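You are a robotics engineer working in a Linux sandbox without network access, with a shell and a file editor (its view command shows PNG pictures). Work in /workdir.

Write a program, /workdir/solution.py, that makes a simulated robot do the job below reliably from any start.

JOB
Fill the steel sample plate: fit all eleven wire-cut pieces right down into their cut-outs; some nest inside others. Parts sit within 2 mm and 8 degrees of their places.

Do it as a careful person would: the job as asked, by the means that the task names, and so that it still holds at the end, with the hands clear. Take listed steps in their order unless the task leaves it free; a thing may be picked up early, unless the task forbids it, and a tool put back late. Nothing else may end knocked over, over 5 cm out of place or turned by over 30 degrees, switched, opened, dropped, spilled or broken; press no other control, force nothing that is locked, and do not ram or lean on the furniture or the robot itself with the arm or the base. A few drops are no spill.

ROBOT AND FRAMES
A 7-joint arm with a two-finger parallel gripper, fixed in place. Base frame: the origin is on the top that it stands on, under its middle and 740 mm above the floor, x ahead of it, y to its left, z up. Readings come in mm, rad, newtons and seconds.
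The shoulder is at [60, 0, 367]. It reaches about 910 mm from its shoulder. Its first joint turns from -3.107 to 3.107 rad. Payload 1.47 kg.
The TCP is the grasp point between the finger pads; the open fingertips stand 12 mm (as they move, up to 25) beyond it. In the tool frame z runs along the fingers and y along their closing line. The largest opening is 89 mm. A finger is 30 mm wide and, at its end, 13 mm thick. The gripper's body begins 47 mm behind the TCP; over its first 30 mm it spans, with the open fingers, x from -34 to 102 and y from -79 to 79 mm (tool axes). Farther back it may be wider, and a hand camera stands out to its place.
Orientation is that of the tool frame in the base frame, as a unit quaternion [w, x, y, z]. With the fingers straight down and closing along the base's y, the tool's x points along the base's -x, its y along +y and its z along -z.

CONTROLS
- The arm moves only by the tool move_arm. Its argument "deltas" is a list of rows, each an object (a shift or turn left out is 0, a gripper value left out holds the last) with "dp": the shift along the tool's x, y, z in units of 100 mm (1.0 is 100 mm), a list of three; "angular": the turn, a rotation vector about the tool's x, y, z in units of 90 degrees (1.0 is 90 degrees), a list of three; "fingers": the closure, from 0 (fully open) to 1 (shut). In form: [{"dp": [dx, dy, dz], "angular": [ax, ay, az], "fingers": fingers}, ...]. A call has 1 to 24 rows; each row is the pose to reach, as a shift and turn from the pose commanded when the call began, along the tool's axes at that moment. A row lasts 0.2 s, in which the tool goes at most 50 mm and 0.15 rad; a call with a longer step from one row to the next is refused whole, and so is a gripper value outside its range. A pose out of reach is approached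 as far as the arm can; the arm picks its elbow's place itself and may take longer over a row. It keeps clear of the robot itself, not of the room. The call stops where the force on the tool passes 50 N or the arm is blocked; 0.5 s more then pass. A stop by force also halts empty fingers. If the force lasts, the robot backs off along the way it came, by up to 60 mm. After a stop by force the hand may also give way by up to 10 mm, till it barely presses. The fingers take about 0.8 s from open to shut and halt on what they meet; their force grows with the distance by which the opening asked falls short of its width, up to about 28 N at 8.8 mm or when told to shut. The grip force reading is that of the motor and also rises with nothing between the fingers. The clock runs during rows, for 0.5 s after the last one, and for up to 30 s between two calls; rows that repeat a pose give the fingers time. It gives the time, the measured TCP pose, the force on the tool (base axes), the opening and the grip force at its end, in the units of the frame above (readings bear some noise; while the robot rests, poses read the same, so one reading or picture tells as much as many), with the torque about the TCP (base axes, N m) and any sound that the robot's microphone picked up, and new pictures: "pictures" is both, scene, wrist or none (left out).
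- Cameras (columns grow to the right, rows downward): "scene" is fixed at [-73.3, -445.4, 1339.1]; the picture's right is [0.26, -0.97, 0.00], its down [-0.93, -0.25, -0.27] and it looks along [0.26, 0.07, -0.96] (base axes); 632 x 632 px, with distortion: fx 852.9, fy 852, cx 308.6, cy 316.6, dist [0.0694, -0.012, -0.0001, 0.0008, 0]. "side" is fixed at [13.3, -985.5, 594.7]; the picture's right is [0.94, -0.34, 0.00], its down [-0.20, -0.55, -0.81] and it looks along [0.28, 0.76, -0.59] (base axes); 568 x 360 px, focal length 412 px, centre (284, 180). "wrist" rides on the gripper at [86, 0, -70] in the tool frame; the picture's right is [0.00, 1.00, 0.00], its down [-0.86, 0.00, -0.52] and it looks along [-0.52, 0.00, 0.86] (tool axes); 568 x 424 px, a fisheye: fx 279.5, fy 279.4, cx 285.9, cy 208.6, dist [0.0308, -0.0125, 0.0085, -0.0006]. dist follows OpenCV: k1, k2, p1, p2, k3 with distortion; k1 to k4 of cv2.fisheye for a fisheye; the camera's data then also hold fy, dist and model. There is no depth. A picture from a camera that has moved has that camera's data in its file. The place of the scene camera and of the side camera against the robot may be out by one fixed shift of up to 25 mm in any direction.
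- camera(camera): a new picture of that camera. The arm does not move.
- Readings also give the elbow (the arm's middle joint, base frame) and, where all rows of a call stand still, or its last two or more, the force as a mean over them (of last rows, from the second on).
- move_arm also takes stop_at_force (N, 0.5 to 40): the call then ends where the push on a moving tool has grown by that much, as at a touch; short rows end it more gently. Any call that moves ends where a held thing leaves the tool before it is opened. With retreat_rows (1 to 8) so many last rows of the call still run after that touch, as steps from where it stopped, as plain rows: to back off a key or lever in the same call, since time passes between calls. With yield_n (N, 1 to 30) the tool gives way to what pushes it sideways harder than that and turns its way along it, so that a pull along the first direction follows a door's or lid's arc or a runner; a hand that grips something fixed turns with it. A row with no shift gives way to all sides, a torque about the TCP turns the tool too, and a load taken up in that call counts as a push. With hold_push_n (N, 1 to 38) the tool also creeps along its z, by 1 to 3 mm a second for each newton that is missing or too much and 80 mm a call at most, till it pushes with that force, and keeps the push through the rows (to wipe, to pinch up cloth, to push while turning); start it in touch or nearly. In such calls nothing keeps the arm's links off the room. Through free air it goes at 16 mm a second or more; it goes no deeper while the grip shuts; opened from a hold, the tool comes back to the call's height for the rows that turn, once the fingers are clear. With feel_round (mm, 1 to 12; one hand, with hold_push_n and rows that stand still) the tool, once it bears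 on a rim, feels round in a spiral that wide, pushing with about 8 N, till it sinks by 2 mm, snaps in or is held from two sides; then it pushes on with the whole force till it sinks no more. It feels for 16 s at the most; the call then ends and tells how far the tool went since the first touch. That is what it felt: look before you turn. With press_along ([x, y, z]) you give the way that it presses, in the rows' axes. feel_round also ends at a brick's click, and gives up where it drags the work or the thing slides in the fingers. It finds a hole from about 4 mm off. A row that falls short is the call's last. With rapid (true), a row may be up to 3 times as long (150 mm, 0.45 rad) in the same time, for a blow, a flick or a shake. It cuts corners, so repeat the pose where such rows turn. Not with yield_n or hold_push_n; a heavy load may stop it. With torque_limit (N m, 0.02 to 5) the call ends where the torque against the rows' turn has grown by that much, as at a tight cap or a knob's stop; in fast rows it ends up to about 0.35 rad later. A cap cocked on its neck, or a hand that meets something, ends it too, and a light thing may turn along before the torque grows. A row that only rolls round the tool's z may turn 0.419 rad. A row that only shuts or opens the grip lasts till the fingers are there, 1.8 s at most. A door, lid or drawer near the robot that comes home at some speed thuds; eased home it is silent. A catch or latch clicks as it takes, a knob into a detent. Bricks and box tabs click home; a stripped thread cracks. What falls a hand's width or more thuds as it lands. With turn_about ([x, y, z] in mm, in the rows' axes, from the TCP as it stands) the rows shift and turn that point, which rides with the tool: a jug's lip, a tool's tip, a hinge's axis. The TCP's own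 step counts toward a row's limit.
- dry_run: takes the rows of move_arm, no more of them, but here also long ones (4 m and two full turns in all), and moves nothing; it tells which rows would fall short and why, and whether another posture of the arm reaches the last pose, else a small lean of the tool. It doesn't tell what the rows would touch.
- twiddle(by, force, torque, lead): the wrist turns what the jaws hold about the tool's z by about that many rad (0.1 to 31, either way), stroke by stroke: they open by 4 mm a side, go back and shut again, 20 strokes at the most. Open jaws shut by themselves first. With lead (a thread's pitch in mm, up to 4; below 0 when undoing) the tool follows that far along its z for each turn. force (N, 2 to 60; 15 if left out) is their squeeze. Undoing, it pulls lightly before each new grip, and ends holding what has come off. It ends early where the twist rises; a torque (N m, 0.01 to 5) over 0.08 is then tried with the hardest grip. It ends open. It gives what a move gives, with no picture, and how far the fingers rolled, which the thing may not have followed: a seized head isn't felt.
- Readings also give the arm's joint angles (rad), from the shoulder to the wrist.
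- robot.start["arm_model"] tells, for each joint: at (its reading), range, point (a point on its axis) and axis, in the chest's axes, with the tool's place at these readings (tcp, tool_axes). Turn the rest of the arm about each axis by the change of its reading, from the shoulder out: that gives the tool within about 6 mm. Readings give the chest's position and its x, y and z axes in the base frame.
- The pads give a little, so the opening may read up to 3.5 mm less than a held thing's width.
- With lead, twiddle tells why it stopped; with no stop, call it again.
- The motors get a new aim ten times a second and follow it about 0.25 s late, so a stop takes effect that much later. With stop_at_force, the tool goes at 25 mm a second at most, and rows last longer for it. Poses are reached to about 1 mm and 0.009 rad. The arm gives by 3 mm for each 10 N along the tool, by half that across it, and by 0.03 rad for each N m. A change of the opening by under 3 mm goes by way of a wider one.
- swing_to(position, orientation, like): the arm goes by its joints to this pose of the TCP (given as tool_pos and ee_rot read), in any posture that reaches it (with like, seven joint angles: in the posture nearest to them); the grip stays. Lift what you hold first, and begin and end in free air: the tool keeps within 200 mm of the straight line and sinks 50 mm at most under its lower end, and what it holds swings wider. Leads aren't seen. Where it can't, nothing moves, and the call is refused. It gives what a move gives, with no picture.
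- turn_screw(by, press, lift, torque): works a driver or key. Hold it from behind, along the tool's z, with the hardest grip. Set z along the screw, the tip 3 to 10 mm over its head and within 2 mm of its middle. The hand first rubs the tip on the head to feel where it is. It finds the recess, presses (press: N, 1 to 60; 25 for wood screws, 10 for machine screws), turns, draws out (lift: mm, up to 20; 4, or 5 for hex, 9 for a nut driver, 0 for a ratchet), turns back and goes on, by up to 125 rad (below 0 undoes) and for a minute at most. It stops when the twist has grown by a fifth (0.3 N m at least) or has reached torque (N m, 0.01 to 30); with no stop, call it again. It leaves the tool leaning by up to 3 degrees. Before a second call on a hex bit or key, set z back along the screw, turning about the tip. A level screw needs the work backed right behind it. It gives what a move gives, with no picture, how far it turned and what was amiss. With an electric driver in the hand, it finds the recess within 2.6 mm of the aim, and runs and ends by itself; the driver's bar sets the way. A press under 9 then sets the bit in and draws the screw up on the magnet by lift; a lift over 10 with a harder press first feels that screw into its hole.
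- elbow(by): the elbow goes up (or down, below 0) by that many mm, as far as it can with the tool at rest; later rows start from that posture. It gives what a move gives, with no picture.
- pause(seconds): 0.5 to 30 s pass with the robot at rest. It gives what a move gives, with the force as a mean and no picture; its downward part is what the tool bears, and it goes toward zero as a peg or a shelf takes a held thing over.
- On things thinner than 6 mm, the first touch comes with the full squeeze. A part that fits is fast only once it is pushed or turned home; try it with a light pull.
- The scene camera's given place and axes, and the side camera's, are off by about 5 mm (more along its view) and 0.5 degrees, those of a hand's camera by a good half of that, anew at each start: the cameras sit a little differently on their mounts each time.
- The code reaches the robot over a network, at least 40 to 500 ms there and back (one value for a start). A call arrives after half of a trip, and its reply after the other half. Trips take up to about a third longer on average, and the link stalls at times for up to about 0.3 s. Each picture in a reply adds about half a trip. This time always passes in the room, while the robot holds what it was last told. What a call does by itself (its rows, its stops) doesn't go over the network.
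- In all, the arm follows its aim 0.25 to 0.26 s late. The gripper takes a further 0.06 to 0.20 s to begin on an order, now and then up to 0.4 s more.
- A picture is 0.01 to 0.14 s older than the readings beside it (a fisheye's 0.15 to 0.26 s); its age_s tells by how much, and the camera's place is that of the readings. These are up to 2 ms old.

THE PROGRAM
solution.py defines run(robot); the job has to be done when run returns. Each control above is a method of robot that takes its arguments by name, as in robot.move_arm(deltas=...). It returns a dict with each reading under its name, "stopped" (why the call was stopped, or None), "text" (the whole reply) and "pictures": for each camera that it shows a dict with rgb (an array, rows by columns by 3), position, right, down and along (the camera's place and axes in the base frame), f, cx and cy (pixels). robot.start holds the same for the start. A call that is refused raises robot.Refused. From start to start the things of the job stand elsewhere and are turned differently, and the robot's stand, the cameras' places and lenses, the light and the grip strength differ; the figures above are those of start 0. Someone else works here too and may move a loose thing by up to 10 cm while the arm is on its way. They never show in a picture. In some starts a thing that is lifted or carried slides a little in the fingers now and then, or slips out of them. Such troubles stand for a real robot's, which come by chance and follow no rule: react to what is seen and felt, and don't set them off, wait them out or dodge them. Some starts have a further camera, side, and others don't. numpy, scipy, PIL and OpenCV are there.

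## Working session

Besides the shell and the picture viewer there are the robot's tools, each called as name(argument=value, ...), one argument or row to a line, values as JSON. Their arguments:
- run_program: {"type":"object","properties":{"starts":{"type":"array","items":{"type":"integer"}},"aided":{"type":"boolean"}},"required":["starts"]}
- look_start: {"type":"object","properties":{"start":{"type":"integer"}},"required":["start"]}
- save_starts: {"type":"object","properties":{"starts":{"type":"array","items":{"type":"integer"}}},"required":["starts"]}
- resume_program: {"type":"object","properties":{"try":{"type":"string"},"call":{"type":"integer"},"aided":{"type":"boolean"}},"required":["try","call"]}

Start 0 reads:
t: 0.0
tool_pos: [472.7, -248.8, 253.4]
ee_rot: [0.0, 0.0, 1.0, -0.001]
wrist_force: [0.6, 0.0, 0.6]
wrist_torque: [-0.03, -0.01, 0.0]
width: 88.7
grasp_force: 0.0
joint angles: [-0.824, 0.131, 0.29, 2.114, -0.049, 0.904, 2.635]
elbow: [130.4, -54.4, 651.6]
chest position: [-0.1, -0.0, 366.9]
chest axes: [[1.0, -0.0002, 0.0], [0.0002, 1.0, 0.0], [0.0, 0.0, 1.0]]
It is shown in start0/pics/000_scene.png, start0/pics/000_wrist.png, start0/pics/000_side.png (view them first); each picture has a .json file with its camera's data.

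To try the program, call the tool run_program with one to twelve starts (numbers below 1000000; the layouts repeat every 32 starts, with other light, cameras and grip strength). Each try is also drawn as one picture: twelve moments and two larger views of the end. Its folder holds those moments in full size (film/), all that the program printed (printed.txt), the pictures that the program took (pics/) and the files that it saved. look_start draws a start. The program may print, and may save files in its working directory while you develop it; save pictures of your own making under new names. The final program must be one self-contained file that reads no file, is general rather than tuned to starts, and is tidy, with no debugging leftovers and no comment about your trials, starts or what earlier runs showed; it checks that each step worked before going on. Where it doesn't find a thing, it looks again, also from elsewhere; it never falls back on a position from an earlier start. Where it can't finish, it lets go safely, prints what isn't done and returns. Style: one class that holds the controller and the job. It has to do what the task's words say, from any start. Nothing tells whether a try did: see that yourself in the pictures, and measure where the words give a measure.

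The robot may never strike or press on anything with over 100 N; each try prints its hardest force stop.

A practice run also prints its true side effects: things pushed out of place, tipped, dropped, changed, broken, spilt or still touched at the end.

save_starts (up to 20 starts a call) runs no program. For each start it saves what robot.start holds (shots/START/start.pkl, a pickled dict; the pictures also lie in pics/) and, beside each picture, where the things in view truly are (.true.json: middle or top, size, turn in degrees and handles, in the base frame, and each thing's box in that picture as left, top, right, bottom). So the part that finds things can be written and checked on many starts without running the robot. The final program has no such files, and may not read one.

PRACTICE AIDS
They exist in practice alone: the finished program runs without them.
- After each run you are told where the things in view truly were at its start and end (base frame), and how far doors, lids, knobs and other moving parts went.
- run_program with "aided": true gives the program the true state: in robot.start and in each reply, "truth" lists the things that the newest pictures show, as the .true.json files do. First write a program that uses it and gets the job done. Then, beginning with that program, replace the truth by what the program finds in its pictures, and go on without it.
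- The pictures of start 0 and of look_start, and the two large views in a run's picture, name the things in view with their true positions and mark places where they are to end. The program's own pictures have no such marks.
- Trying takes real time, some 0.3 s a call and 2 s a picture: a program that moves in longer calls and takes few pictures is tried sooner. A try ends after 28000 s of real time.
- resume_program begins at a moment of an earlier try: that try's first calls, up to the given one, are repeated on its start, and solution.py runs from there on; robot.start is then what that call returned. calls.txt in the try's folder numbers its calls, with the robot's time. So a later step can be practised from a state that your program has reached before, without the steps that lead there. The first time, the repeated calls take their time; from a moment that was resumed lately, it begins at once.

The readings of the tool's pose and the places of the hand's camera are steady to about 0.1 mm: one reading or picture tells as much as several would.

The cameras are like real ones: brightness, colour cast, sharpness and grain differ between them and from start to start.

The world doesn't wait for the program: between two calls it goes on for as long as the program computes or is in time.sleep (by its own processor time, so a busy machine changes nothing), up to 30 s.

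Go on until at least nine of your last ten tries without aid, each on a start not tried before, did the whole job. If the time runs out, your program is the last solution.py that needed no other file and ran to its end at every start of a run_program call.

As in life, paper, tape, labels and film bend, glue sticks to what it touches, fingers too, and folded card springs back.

```bash
cd /workdir; ls -laR . | head -50; for f in start0/pics/*.json; do echo $f; cat $f; echo; done; nproc; free -g; python3 -c "import cv2, scipy, numpy; print(cv2.__version__, scipy.__version__, numpy.__version__)"
```

```text
.:
total 16
drwxr-xr-x  4 agent agent 4096 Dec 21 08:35 .
drwxr-xr-x 22 root  root  4096 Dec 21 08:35 ..
drwxr-xr-x  2 agent agent 4096 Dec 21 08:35 pics
drwxr-xr-x  3 agent agent 4096 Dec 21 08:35 start0

./pics:
total 8
drwxr-xr-x 2 agent agent 4096 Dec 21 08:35 .
drwxr-xr-x 4 agent agent 4096 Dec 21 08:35 ..

./start0:
total 12
drwxr-xr-x 3 agent agent 4096 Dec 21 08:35 .
drwxr-xr-x 4 agent agent 4096 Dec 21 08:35 ..
drwxr-xr-x 2 agent agent 4096 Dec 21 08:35 pics

./start0/pics:
total 972
drwxr-xr-x 2 agent agent   4096 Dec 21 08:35 .
drwxr-xr-x 3 agent agent   4096 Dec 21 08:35 ..
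-rw-r--r-- 1 agent agent    274 Jan  1  1970 000_scene.json
-rw-r--r-- 1 agent agent 437493 Jan  1  1970 000_scene.png
-rw-r--r-- 1 agent agent    192 Jan  1  1970 000_side.json
-rw-r--r-- 1 agent agent 260359 Jan  1  1970 000_side.png
-rw-r--r-- 1 agent agent    266 Jan  1  1970 000_wrist.json
-rw-r--r-- 1 agent agent 270882 Jan  1  1970 000_wrist.png
start0/pics/000_scene.json
{"position": [-73.3, -445.4, 1339.1], "right": [0.2605, -0.9655, 0.0], "down": [-0.9292, -0.2508, -0.2713], "along": [0.262, 0.0707, -0.9625], "f": 852.9, "cx": 308.6, "cy": 316.6, "fy": 852.0, "dist": [0.0694, -0.012, -0.0001, 0.0008, 0], "model": "radial", "age_s": 0.073}
start0/pics/000_side.json
{"position": [13.3, -985.5, 594.7], "right": [0.9389, -0.3441, 0.0], "down": [-0.2018, -0.5506, -0.81], "along": [0.2788, 0.7605, -0.5864], "f": 411.8, "cx": 284.0, "cy": 180.0, "age_s": 0.07}
start0/pics/000_wrist.json
{"position": [387.1, -248.4, 324.0], "right": [0.0014, 1.0, -0.0015], "down": [0.856, -0.0004, 0.517], "along": [0.517, -0.002, -0.856], "f": 279.5, "cx": 285.9, "cy": 208.6, "fy": 279.4, "dist": [0.0308, -0.0125, 0.0085, -0.0006], "model": "fisheye", "age_s": 0.19}
2
               total        used        free      shared  buff/cache   available
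Mem:               3           0           3           0           0           3
Swap:              0           0           0
4.12.0 1.16.1 2.3.5
```

View /workdir/start0/pics/000_scene.png

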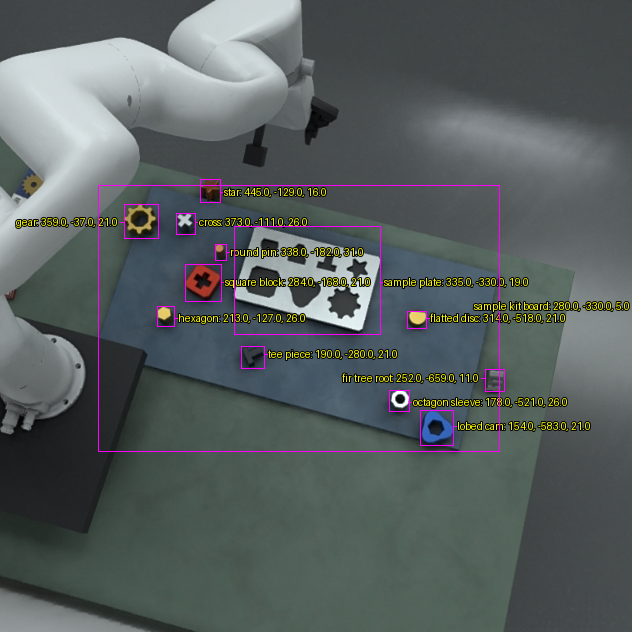

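View /workdir/start0/pics/000_wrist.png

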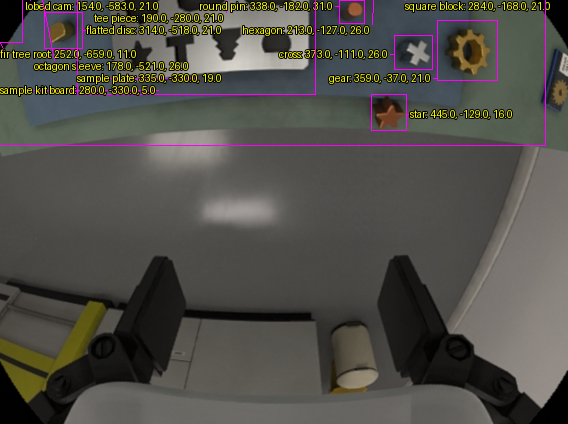

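View /workdir/start0/pics/000_side.png

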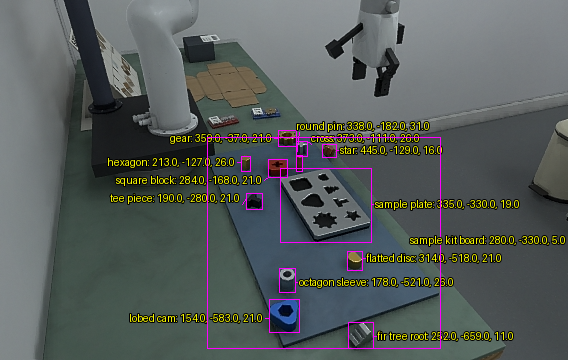

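save_starts(
  starts=[0,1,2,3,4,5,6,7,8,9,10,11,12,13,14,15,16,17,18,19],
)

```text
shots/0: start.pkl, pics/000_scene.true.json, pics/000_wrist.true.json, pics/000_side.true.json
shots/1: start.pkl, pics/000_scene.true.json, pics/000_wrist.true.json, pics/000_side.true.json
shots/2: start.pkl, pics/000_scene.true.json, pics/000_wrist.true.json, pics/000_side.true.json
shots/3: start.pkl, pics/000_scene.true.json, pics/000_wrist.true.json, pics/000_side.true.json
shots/4: start.pkl, pics/000_scene.true.json, pics/000_wrist.true.json, pics/000_side.true.json
shots/5: start.pkl, pics/000_scene.true.json, pics/000_wrist.true.json, pics/000_side.true.json
shots/6: start.pkl, pics/000_scene.true.json, pics/000_wrist.true.json, pics/000_side.true.json
shots/7: start.pkl, pics/000_scene.true.json, pics/000_wrist.true.json, pics/000_side.true.json
shots/8: start.pkl, pics/000_scene.true.json, pics/000_wrist.true.json, pics/000_side.true.json
shots/9: start.pkl, pics/000_scene.true.json, pics/000_wrist.true.json, pics/000_side.true.json
shots/10: start.pkl, pics/000_scene.true.json, pics/000_wrist.true.json, pics/000_side.true.json
shots/11: start.pkl, pics/000_scene.true.json, pics/000_wrist.true.json, pics/000_side.true.json
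shots/12: start.pkl, pics/000_scene.true.json, pics/000_wrist.true.json, pics/000_side.true.json
shots/13: start.pkl, pics/000_scene.true.json, pics/000_wrist.true.json, pics/000_side.true.json
shots/14: start.pkl, pics/000_scene.true.json, pics/000_wrist.true.json, pics/000_side.true.json
shots/15: start.pkl, pics/000_scene.true.json, pics/000_wrist.true.json, pics/000_side.true.json
shots/16: start.pkl, pics/000_scene.true.json, pics/000_wrist.true.json, pics/000_side.true.json
shots/17: start.pkl, pics/000_scene.true.json, pics/000_wrist.true.json, pics/000_side.true.json
shots/18: start.pkl, pics/000_scene.true.json, pics/000_wrist.true.json, pics/000_side.true.json
shots/19: start.pkl, pics/000_scene.true.json, pics/000_wrist.true.json, pics/000_side.true.json
```

look_start(
  start=1,
)

```text
t: 0.0
tool_pos: [284.4, 311.0, 343.3]
ee_rot: [0.0, 0.0, 1.0, 0.0]
wrist_force: [-0.5, -1.0, 1.0]
wrist_torque: [-0.01, 0.02, 0.01]
width: 88.6
grasp_force: 0.1
joint angles: [0.799, -0.302, 0.133, 2.3, 0.044, 1.141, -2.232]
elbow: [29.3, -21.9, 659.9]
chest position: [-0.0, 0.0, 367.0]
chest axes: [[1.0, -0.0002, 0.0], [0.0002, 1.0, 0.0], [0.0, 0.0, 1.0]]
pictures: runs/002_start1/pics/000_scene.png, runs/002_start1/pics/000_wrist.png, runs/002_start1/pics/000_side.png
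```

save_starts(
  starts=[20,21,22,23,24,25,26,27,28,29,30,31,32,33,34,35,36,37,38,39],
)

```text
shots/20: start.pkl, pics/000_scene.true.json, pics/000_wrist.true.json, pics/000_side.true.json
shots/21: start.pkl, pics/000_scene.true.json, pics/000_wrist.true.json, pics/000_side.true.json
shots/22: start.pkl, pics/000_scene.true.json, pics/000_wrist.true.json, pics/000_side.true.json
shots/23: start.pkl, pics/000_scene.true.json, pics/000_wrist.true.json, pics/000_side.true.json
shots/24: start.pkl, pics/000_scene.true.json, pics/000_wrist.true.json, pics/000_side.true.json
shots/25: start.pkl, pics/000_scene.true.json, pics/000_wrist.true.json, pics/000_side.true.json
shots/26: start.pkl, pics/000_scene.true.json, pics/000_wrist.true.json, pics/000_side.true.json
shots/27: start.pkl, pics/000_scene.true.json, pics/000_wrist.true.json, pics/000_side.true.json
shots/28: start.pkl, pics/000_scene.true.json, pics/000_wrist.true.json, pics/000_side.true.json
shots/29: start.pkl, pics/000_scene.true.json, pics/000_wrist.true.json, pics/000_side.true.json
shots/30: start.pkl, pics/000_scene.true.json, pics/000_wrist.true.json, pics/000_side.true.json
shots/31: start.pkl, pics/000_scene.true.json, pics/000_wrist.true.json, pics/000_side.true.json
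shots/32: start.pkl, pics/000_scene.true.json, pics/000_wrist.true.json, pics/000_side.true.json
shots/33: start.pkl, pics/000_scene.true.json, pics/000_wrist.true.json, pics/000_side.true.json
shots/34: start.pkl, pics/000_scene.true.json, pics/000_wrist.true.json, pics/000_side.true.json
shots/35: start.pkl, pics/000_scene.true.json, pics/000_wrist.true.json, pics/000_side.true.json
shots/36: start.pkl, pics/000_scene.true.json, pics/000_wrist.true.json, pics/000_side.true.json
shots/37: start.pkl, pics/000_scene.true.json, pics/000_wrist.true.json, pics/000_side.true.json
shots/38: start.pkl, pics/000_scene.true.json, pics/000_wrist.true.json, pics/000_side.true.json
shots/39: start.pkl, pics/000_scene.true.json, pics/000_wrist.true.json, pics/000_side.true.json
```

```bash
cd /workdir; ls shots/0 shots/0/pics; cat shots/0/pics/000_scene.true.json; echo; python3 -c "
import pickle
d=pickle.load(open('shots/0/start.pkl','rb'))
for k,v in d.items():
    if k=='pictures':
        for c,p in v.items(): print(c,{a:(b if a!='rgb' else b.shape) for a,b in p.items()})
    else: print(k,repr(v))
"
```

```text
shots/0:
pics
start.pkl

shots/0/pics:
000_scene.json
000_scene.png
000_scene.true.json
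000_side.json
000_side.png
000_side.true.json
000_wrist.json
000_wrist.png
000_wrist.true.json
{"time_s": 0.0, "things": [{"name": "gear", "centre": [359.0, -37.0, 21.0], "size": [53.0, 53.0, 22.0], "yaw": 16.0, "tilt": 0, "foot_top_z": [10.0, 32.0], "box": [124, 204, 158, 238]}, {"name": "lobed cam", "centre": [154.0, -583.0, 21.0], "size": [51.0, 48.0, 22.0], "yaw": -58.0, "tilt": 0, "foot_top_z": [10.0, 32.0], "box": [420, 410, 453, 445]}, {"name": "square block", "centre": [284.0, -168.0, 21.0], "size": [46.0, 46.0, 22.0], "yaw": -16.0, "tilt": 0, "foot_top_z": [10.0, 32.0], "box": [185, 264, 221, 301]}, {"name": "star", "centre": [445.0, -129.0, 16.0], "size": [34.0, 32.0, 22.0], "yaw": 26.0, "tilt": 23, "foot_top_z": [-3.0, 34.0], "box": [200, 179, 220, 202]}, {"name": "tee piece", "centre": [190.0, -280.0, 21.0], "size": [30.0, 29.0, 22.0], "yaw": 40.0, "tilt": 0, "foot_top_z": [10.0, 32.0], "box": [241, 346, 264, 368]}, {"name": "fir tree root", "centre": [252.0, -659.0, 11.0], "size": [28.0, 32.0, 22.0], "yaw": 9.0, "tilt": 90, "foot_top_z": [-8.0, 29.0], "box": [485, 369, 504, 391]}, {"name": "flatted disc", "centre": [314.0, -518.0, 21.0], "size": [28.0, 22.0, 22.0], "yaw": 99.0, "tilt": 0, "foot_top_z": [10.0, 32.0], "box": [407, 311, 426, 328]}, {"name": "octagon sleeve", "centre": [178.0, -521.0, 26.0], "size": [27.0, 27.0, 32.0], "yaw": -85.0, "tilt": 0, "foot_top_z": [10.0, 42.0], "box": [389, 390, 409, 411]}, {"name": "hexagon", "centre": [213.0, -127.0, 26.0], "size": [21.0, 24.0, 32.0], "yaw": 112.0, "tilt": 0, "foot_top_z": [10.0, 42.0], "box": [157, 306, 174, 326]}, {"name": "cross", "centre": [373.0, -111.0, 26.0], "size": [27.0, 27.0, 32.0], "yaw": 157.0, "tilt": 0, "foot_top_z": [10.0, 42.0], "box": [176, 213, 195, 234]}, {"name": "round pin", "centre":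 [338.0, -182.0, 31.0], "size": [14.0, 14.0, 42.0], "yaw": -50.0, "tilt": 0, "foot_top_z": [10.0, 52.0], "box": [215, 244, 226, 260]}, {"name": "sample plate", "centre": [335.0, -330.0, 19.0], "size": [215.0, 130.0, 18.0], "yaw": 90.0, "tilt": 0, "foot_top_z": [10.0, 28.0], "box": [234, 226, 380, 334]}, {"name": "sample kit board", "centre": [280.0, -330.0, 5.0], "size": [600.0, 300.0, 10.0], "yaw": 90.0, "tilt": 0, "foot_top_z": [0.0, 10.0], "box": [98, 185, 499, 451]}]}
stopped None
text 't: 0.0\ntool_pos: [472.7, -248.8, 253.4]\nee_rot: [0.0, 0.0, 1.0, -0.001]\nwrist_force: [0.6, 0.0, 0.6]\nwrist_torque: [-0.03, -0.01, 0.0]\nwidth: 88.7\ngrasp_force: 0.0\njoint angles: [-0.824, 0.131, 0.29, 2.114, -0.049, 0.904, 2.635]\nelbow: [130.4, -54.4, 651.6]\nchest position: [-0.1, -0.0, 366.9]\nchest axes: [[1.0, -0.0002, 0.0], [0.0002, 1.0, 0.0], [0.0, 0.0, 1.0]]'
t 0.0
tool_pos [472.7, -248.8, 253.4]
ee_rot [0.0, 0.0, 1.0, -0.001]
wrist_force [0.6, 0.0, 0.6]
wrist_torque [-0.03, -0.01, 0.0]
width 88.7
grasp_force 0.0
joint angles [-0.824, 0.131, 0.29, 2.114, -0.049, 0.904, 2.635]
elbow [130.4, -54.4, 651.6]
chest position [-0.1, -0.0, 366.9]
chest axes [[1.0, -0.0002, 0.0], [0.0002, 1.0, 0.0], [0.0, 0.0, 1.0]]
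scene {'position': array([ -73.3, -445.4, 1339.1]), 'right': array([ 0.2605, -0.9655,  0.    ]), 'down': array([-0.9292, -0.2508, -0.2713]), 'along': array([ 0.262 ,  0.0707, -0.9625]), 'f': 852.9, 'cx': 308.6, 'cy': 316.6, 'fy': 852.0, 'dist': array([ 0.0694, -0.012 , -0.0001,  0.0008,  0.    ]), 'model': 'radial', 'age_s': 0.073, 'rgb': (632, 632, 3)}
wrist {'position': array([ 387.1, -248.4,  324. ]), 'right': array([ 0.0014,  1.    , -0.0015]), 'down': array([ 8.56e-01, -4.00e-04,  5.17e-01]), 'along': array([ 0.517, -0.002, -0.856]), 'f': 279.5, 'cx': 285.9, 'cy': 208.6, 'fy': 279.4, 'dist': array([ 0.0308, -0.0125,  0.0085, -0.0006]), 'model': 'fisheye', 'age_s': 0.19, 'rgb': (424, 568, 3)}
side {'position': array([  13.3, -985.5,  594.7]), 'right': array([ 0.9389, -0.3441,  0.    ]), 'down': array([-0.2018, -0.5506, -0.81  ]), 'along': array([ 0.2788,  0.7605, -0.5864]), 'f': 411.8, 'cx': 284.0, 'cy': 180.0, 'age_s': 0.07, 'rgb': (360, 568, 3)}
arm_model {'at': [-0.82414, 0.13003, 0.29025, 2.1129, -0.04835, 0.90408, 2.63562], 'range': [[-3.05433, 3.05433], [-2.02458, 2.05949], [-3.05433, 3.05433], [-0.05236, 3.15905], [-3.05433, 3.05433], [-1.65806, 3.10669], [-3.05433, 3.05433]], 'point': [[60.0, 0.0, 0.0], [60.0, 0.0, 0.0], [85.8, -27.9, 290.6], [130.7, -54.3, 284.0], [406.2, -211.5, 133.2], [406.2, -211.5, 133.2], [472.6, -248.4, 36.2]], 'axis': [[0.0, 0.0, 1.0], [0.734, 0.6792, 0.0], [0.0881, -0.0952, 0.9916], [0.5105, 0.8591, 0.0371], [0.6873, -0.3817, -0.6181], [0.4849, 0.8746, -0.0009], [-0.0001, -0.001, -1.0]], 'slides': [False, False, False, False, False, False, False], 'tcp': [472.6, -248.6, -113.6], 'tool_axes': [[-1.0, 0.0003, 0.0001], [0.0003, 1.0, -0.001], [-0.0001, -0.001, -1.0]]}
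```

View /workdir/runs/002_start1/pics/000_scene.png

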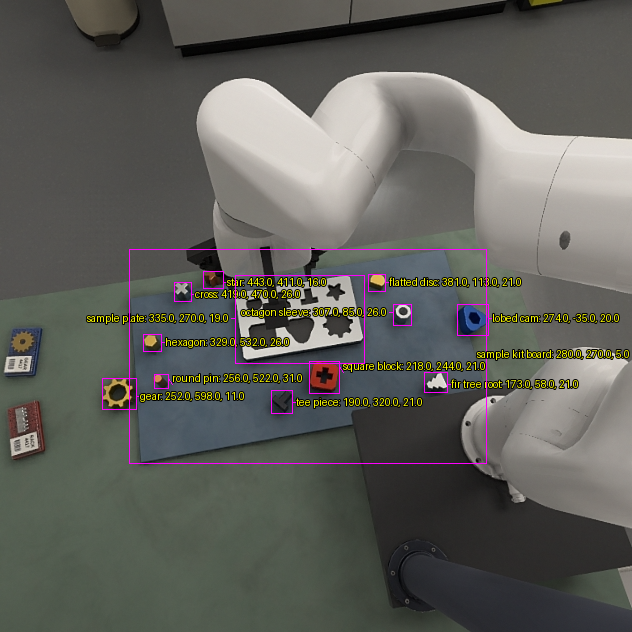

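View /workdir/runs/002_start1/pics/000_wrist.png

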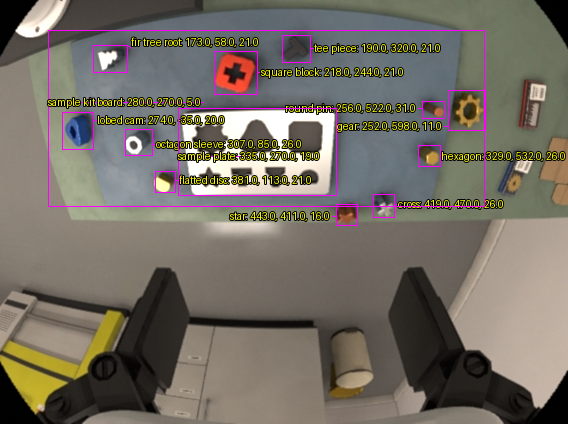

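```bash
cd /workdir; cat > tab.py <<'E'
import json,glob,pickle
for s in range(40):
    T={}
    for c in ['scene','wrist','side']:
        try:
            for t in json.load(open(f'shots/{s}/pics/000_{c}.true.json'))['things']: T[t['name']]=t
        except FileNotFoundError: pass
    d=pickle.load(open(f'shots/{s}/start.pkl','rb'))
    print(s,len(T),list(d['pictures']),d['tool_pos'],d['ee_rot'],'plate',T['sample plate']['centre'],T['sample plate']['yaw'],T['sample plate']['size'],'board',T['sample kit board']['centre'],T['sample kit board']['yaw'], 'chest',d['chest position'])
    print('    ',[(n,t['centre'],t['tilt']) for n,t in T.items() if not n.startswith('sample') and (t['tilt'] or t['foot_top_z'][0]!=10)])
E
python3 tab.py
```

```text
0 13 ['scene', 'wrist', 'side'] [472.7, -248.8, 253.4] [0.0, 0.0, 1.0, -0.001] plate [335.0, -330.0, 19.0] 90.0 [215.0, 130.0, 18.0] board [280.0, -330.0, 5.0] 90.0 chest [-0.1, -0.0, 366.9]
     [('star', [445.0, -129.0, 16.0], 23), ('fir tree root', [252.0, -659.0, 11.0], 90)]
1 13 ['scene', 'wrist', 'side'] [284.4, 311.0, 343.3] [0.0, 0.0, 1.0, 0.0] plate [335.0, 270.0, 19.0] 90.0 [215.0, 130.0, 18.0] board [280.0, 270.0, 5.0] 90.0 chest [-0.0, 0.0, 367.0]
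     [('gear', [252.0, 598.0, 11.0], 0), ('lobed cam', [274.0, -35.0, 20.0], 19), ('star', [443.0, 411.0, 16.0], 24)]
2 14 ['scene', 'wrist', 'side'] [463.8, 264.9, 309.1] [0.0, 0.0, 1.0, 0.0] plate [335.0, 70.0, 19.0] 90.0 [215.0, 130.0, 18.0] board [280.0, 70.0, 5.0] 90.0 chest [-0.1, -0.1, 366.9]
     [('lobed cam', [327.0, -249.0, 17.0], 15), ('square block', [155.0, -240.0, 18.0], 18), ('flatted disc', [443.0, -220.0, 16.0], 27), ('hexagon', [340.0, 404.0, 16.0], 0), ('blue parts case', [360.0, 560.0, 9.0], 0)]
3 13 ['scene', 'wrist', 'side'] [466.1, 260.7, 300.3] [0.0, 0.0, 1.0, 0.0] plate [330.0, 335.0, 19.0] 180.0 [215.0, 130.0, 18.0] board [330.0, 280.0, 5.0] 180.0 chest [0.0, -0.0, 367.1]
     [('gear', [23.0, 371.0, 19.0], 21), ('lobed cam', [489.0, 446.0, 17.0], 16), ('star', [187.0, 443.0, 16.0], 26), ('fir tree root', [591.0, 436.0, 19.0], 28)]
4 13 ['scene', 'wrist', 'side'] [455.8, -82.2, 349.7] [0.0, 0.0, 1.0, 0.0] plate [335.0, 70.0, 19.0] 90.0 [215.0, 130.0, 18.0] board [280.0, 70.0, 5.0] 90.0 chest [0.1, 0.1, 367.0]
     [('gear', [316.0, 400.0, 11.0], 0), ('lobed cam', [109.0, -199.0, 16.0], 16), ('square block', [362.0, -266.0, 11.0], 0), ('star', [441.0, 195.0, 16.0], 28), ('octagon sleeve', [457.0, -95.0, 14.0], 90)]
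5 13 ['scene', 'wrist', 'side'] [331.7, -307.2, 340.7] [0.0, 0.0, 1.0, 0.0] plate [335.0, -330.0, 19.0] 90.0 [215.0, 130.0, 18.0] board [280.0, -330.0, 5.0] 90.0 chest [-0.0, -0.1, 366.9]
     [('gear', [303.0, -20.0, 18.0], 18), ('square block', [100.0, -578.0, 11.0], 0), ('star', [440.0, -229.0, 17.0], 27), ('fir tree root', [194.0, -660.0, 11.0], 0), ('flatted disc', [328.0, -648.0, 11.0], 0)]
6 13 ['scene', 'wrist', 'side'] [473.4, -23.5, 342.3] [0.0, 0.0, 1.0, 0.0] plate [470.0, 4.0, 19.0] 135.0 [215.0, 130.0, 18.0] board [431.0, -35.0, 5.0] 135.0 chest [0.1, -0.1, 366.9]
     [('lobed cam', [423.0, -267.0, 16.0], 15), ('flatted disc', [661.0, -248.0, 11.0], 0), ('hexagon', [326.0, 312.0, 11.0], 90), ('round pin', [423.0, 204.0, 21.0], 0)]
7 15 ['scene', 'wrist', 'side'] [153.3, 494.9, 251.3] [0.0, 0.0, 1.0, 0.0] plate [335.0, 270.0, 19.0] 90.0 [215.0, 130.0, 18.0] board [280.0, 270.0, 5.0] 90.0 chest [0.1, 0.1, 367.0]
     [('gear', [237.0, 599.0, 11.0], 0), ('star', [439.0, 472.0, 18.0], 26), ('fir tree root', [279.0, -61.0, 11.0], 0), ('round pin', [438.0, 333.0, 21.0], 0), ('red parts case', [220.0, 755.0, 9.0], 0), ('blue parts case', [360.0, 760.0, 9.0], 0)]
8 15 ['scene', 'wrist', 'side'] [205.6, 399.3, 307.6] [0.0, 0.0, 1.0, 0.0] plate [335.0, 170.0, 19.0] 90.0 [215.0, 130.0, 18.0] board [280.0, 170.0, 5.0] 90.0 chest [-0.1, -0.1, 366.9]
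     [('gear', [246.0, 489.0, 17.0], 13), ('square block', [433.0, -139.0, 18.0], 16), ('star', [454.0, 227.0, 11.0], 0), ('fir tree root', [340.0, -145.0, 14.0], 28), ('flatted disc', [231.0, -144.0, 11.0], 0), ('round pin', [462.0, 316.0, 21.0], 0), ('red parts case', [220.0, 655.0, 9.0], 0), ('blue parts case', [360.0, 660.0, 9.0], 0)]Traceback (most recent call last):
  File "/workdir/tab.py", line 9, in <module>
    print(s,len(T),list(d['pictures']),d['tool_pos'],d['ee_rot'],'plate',T['sample plate']['centre'],T['sample plate']['yaw'],T['sample plate']['size'],'board',T['sample kit board']['centre'],T['sample kit board']['yaw'], 'chest',d['chest position'])
                                                                         ~^^^^^^^^^^^^^^^^
KeyError: 'sample plate'
```

```bash
cd /workdir; cat > tab.py <<'E'
import json,glob,pickle
for s in range(40):
    T={}
    for c in ['scene','wrist','side']:
        try:
            for t in json.load(open(f'shots/{s}/pics/000_{c}.true.json'))['things']: T[t['name']]=t
        except FileNotFoundError: pass
    d=pickle.load(open(f'shots/{s}/start.pkl','rb'))
    P=T.get('sample plate',{'centre':None,'yaw':None}); B=T.get('sample kit board',{'centre':None,'yaw':None})
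    print(s,len(T),len(d['pictures']),d['tool_pos'],'plate',P['centre'],P['yaw'],'board',B['centre'],B['yaw'])
    print('    ',[(n,[int(v) for v in t['centre']],t['tilt']) for n,t in T.items() if not n.startswith('sample') and not 'case' in n and (t['tilt'] or t['foot_top_z'][0]!=10)])
E
python3 tab.py | tail -62
python3 - <<'E'
from PIL import Image
import os
for k in range(2):
    im=Image.new('RGB',(4*474,4*474))
    for i in range(16):
        s=k*16+i
        a=Image.open(f'/workdir/shots/{s}/pics/000_scene.png'); print(s,a.size,end=';')
        a.thumbnail((474,474)); im.paste(a,((i%4)*474,(i//4)*474))
    im.save(f'/workdir/pics/m{k}.png')
E
```

```text
0 13 3 [472.7, -248.8, 253.4] plate [335.0, -330.0, 19.0] 90.0 board [280.0, -330.0, 5.0] 90.0
     [('star', [445, -129, 16], 23), ('fir tree root', [252, -659, 11], 90)]
1 13 3 [284.4, 311.0, 343.3] plate [335.0, 270.0, 19.0] 90.0 board [280.0, 270.0, 5.0] 90.0
     [('gear', [252, 598, 11], 0), ('lobed cam', [274, -35, 20], 19), ('star', [443, 411, 16], 24)]
2 14 3 [463.8, 264.9, 309.1] plate [335.0, 70.0, 19.0] 90.0 board [280.0, 70.0, 5.0] 90.0
     [('lobed cam', [327, -249, 17], 15), ('square block', [155, -240, 18], 18), ('flatted disc', [443, -220, 16], 27), ('hexagon', [340, 404, 16], 0)]
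3 13 3 [466.1, 260.7, 300.3] plate [330.0, 335.0, 19.0] 180.0 board [330.0, 280.0, 5.0] 180.0
     [('gear', [23, 371, 19], 21), ('lobed cam', [489, 446, 17], 16), ('star', [187, 443, 16], 26), ('fir tree root', [591, 436, 19], 28)]
4 13 3 [455.8, -82.2, 349.7] plate [335.0, 70.0, 19.0] 90.0 board [280.0, 70.0, 5.0] 90.0
     [('gear', [316, 400, 11], 0), ('lobed cam', [109, -199, 16], 16), ('square block', [362, -266, 11], 0), ('star', [441, 195, 16], 28), ('octagon sleeve', [457, -95, 14], 90)]
5 13 3 [331.7, -307.2, 340.7] plate [335.0, -330.0, 19.0] 90.0 board [280.0, -330.0, 5.0] 90.0
     [('gear', [303, -20, 18], 18), ('square block', [100, -578, 11], 0), ('star', [440, -229, 17], 27), ('fir tree root', [194, -660, 11], 0), ('flatted disc', [328, -648, 11], 0)]
6 13 3 [473.4, -23.5, 342.3] plate [470.0, 4.0, 19.0] 135.0 board [431.0, -35.0, 5.0] 135.0
     [('lobed cam', [423, -267, 16], 15), ('flatted disc', [661, -248, 11], 0), ('hexagon', [326, 312, 11], 90), ('round pin', [423, 204, 21], 0)]
7 15 3 [153.3, 494.9, 251.3] plate [335.0, 270.0, 19.0] 90.0 board [280.0, 270.0, 5.0] 90.0
     [('gear', [237, 599, 11], 0), ('star', [439, 472, 18], 26), ('fir tree root', [279, -61, 11], 0), ('round pin', [438, 333, 21], 0)]
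8 15 3 [205.6, 399.3, 307.6] plate [335.0, 170.0, 19.0] 90.0 board [280.0, 170.0, 5.0] 90.0
     [('gear', [246, 489, 17], 13), ('square block', [433, -139, 18], 16), ('star', [454, 227, 11], 0), ('fir tree root', [340, -145, 14], 28), ('flatted disc', [231, -144, 11], 0), ('round pin', [462, 316, 21], 0)]
9 13 3 [180.2, 458.9, 338.8] plate None None board None None
     [('fir tree root', [456, -176, 11], 0), ('flatted disc', [570, 58, 16], 25), ('hexagon', [261, 373, 16], 0)]
10 13 3 [374.1, -249.4, 251.8] plate [335.0, -130.0, 19.0] 90.0 board [280.0, -130.0, 5.0] 90.0
     [('gear', [231, 189, 17], 13), ('square block', [92, -336, 11], 0), ('fir tree root', [322, -461, 11], 90), ('hexagon', [451, 70, 16], 0), ('round pin', [459, 34, 21], 0)]
11 12 3 [462.3, 22.2, 331.2] plate None None board [330.0, 280.0, 5.0] -180.0
     [('lobed cam', [654, 364, 15], 15), ('round pin', [253, 447, 7], 90)]
12 13 3 [457.2, 70.7, 304.5] plate [335.0, 70.0, 19.0] 90.0 board [280.0, 70.0, 5.0] 90.0
     [('gear', [224, 383, 18], 17), ('lobed cam', [132, -245, 17], 16), ('square block', [244, -247, 17], 14)]
13 13 3 [437.0, -194.3, 306.3] plate [470.0, 4.0, 19.0] 135.0 board [431.0, -35.0, 5.0] 135.0
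     [('star', [251, 246, 11], 0), ('flatted disc', [756, -113, 11], 90), ('octagon sleeve', [493, -330, 16], 0)]
14 14 3 [408.8, 216.9, 324.4] plate [470.0, 4.0, 19.0] 135.0 board [431.0, -35.0, 5.0] 135.0
     [('square block', [563, 68, 17], 16), ('fir tree root', [473, -306, 16], 24), ('flatted disc', [723, -209, 11], 0), ('round pin', [489, 138, 21], 0)]
15 13 3 [324.6, 290.1, 302.8] plate [335.0, 270.0, 19.0] 90.0 board [280.0, 270.0, 5.0] 90.0
     [('flatted disc', [458, 82, 12], 90), ('cross', [388, 608, 13], 90)]
16 13 3 [446.7, 292.6, 298.5] plate [330.0, 335.0, 19.0] 180.0 board [330.0, 280.0, 5.0] 180.0
     [('lobed cam', [656, 280, 15], 16), ('flatted disc', [654, 149, 11], 90), ('round pin', [5, 373, 21], 0)]
17 13 3 [476.9, -188.8, 255.0] plate [335.0, -130.0, 19.0] 90.0 board [280.0, -130.0, 5.0] 90.0
     [('lobed cam', [450, -237, 16], 15), ('square block', [97, -298, 11], 0), ('cross', [305, 191, 16], 0)]
18 13 3 [459.2, 55.3, 337.3] plate [335.0, 270.0, 19.0] 90.0 board [280.0, 270.0, 5.0] 90.0
     [('gear', [261, 603, 11], 0), ('square block', [434, -31, 18], 21), ('star', [443, 351, 17], 23), ('octagon sleeve', [270, -54, 16], 0), ('round pin', [455, 470, 21], 0)]
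19 14 3 [139.9, 491.6, 316.6] plate [330.0, 335.0, 19.0] -180.0 board [330.0, 280.0, 5.0] -180.0
     [('gear', [-2, 303, 11], 0), ('lobed cam', [661, 325, 11], 0), ('square block', [593, 102, 11], 0), ('fir tree root', [659, 218, 11], 0)]
20 14 3 [105.1, 437.5, 326.9] plate [330.0, 335.0, 19.0] -180.0 board [330.0, 280.0, 5.0] -180.0
     [('gear', [103, 443, 18], 16), ('square block', [670, 341, 11], 0), ('star', [437, 454, 11], 0), ('fir tree root', [656, 122, 11], 90), ('flatted disc', [561, 111, 11], 0), ('octagon sleeve', [658, 254, 16], 0), ('hexagon', [7, 402, 11], 90), ('cross', [358, 447, 20], 24)]
21 15 3 [270.8, 273.4, 321.4] plate None None board None None
0 (632, 632);1 (632, 632);2 (632, 632);3 (632, 632);4 (632, 632);5 (632, 632);6 (632, 632);7 (632, 632);8 (632, 632);9 (632, 632);10 (632, 632);11 (632, 632);12 (632, 632);13 (632, 632);14 (632, 632);15 (632, 632);16 (632, 632);17 (632, 632);18 (632, 632);19 (632, 632);20 (632, 632);21 (632, 632);22 (632, 632);23 (632, 632);24 (632, 632);25 (632, 632);26 (632, 632);27 (632, 632);28 (632, 632);29 (632, 632);30 (632, 632);31 (632, 632);Traceback (most recent call last):
  File "/workdir/tab.py", line 11, in <module>
    print('    ',[(n,[int(v) for v in t['centre']],t['tilt']) for n,t in T.items() if not n.startswith('sample') and not 'case' in n and (t['tilt'] or t['foot_top_z'][0]!=10)])
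                                                                                                                                          ~^^^^^^^^
KeyError: 'tilt'
```

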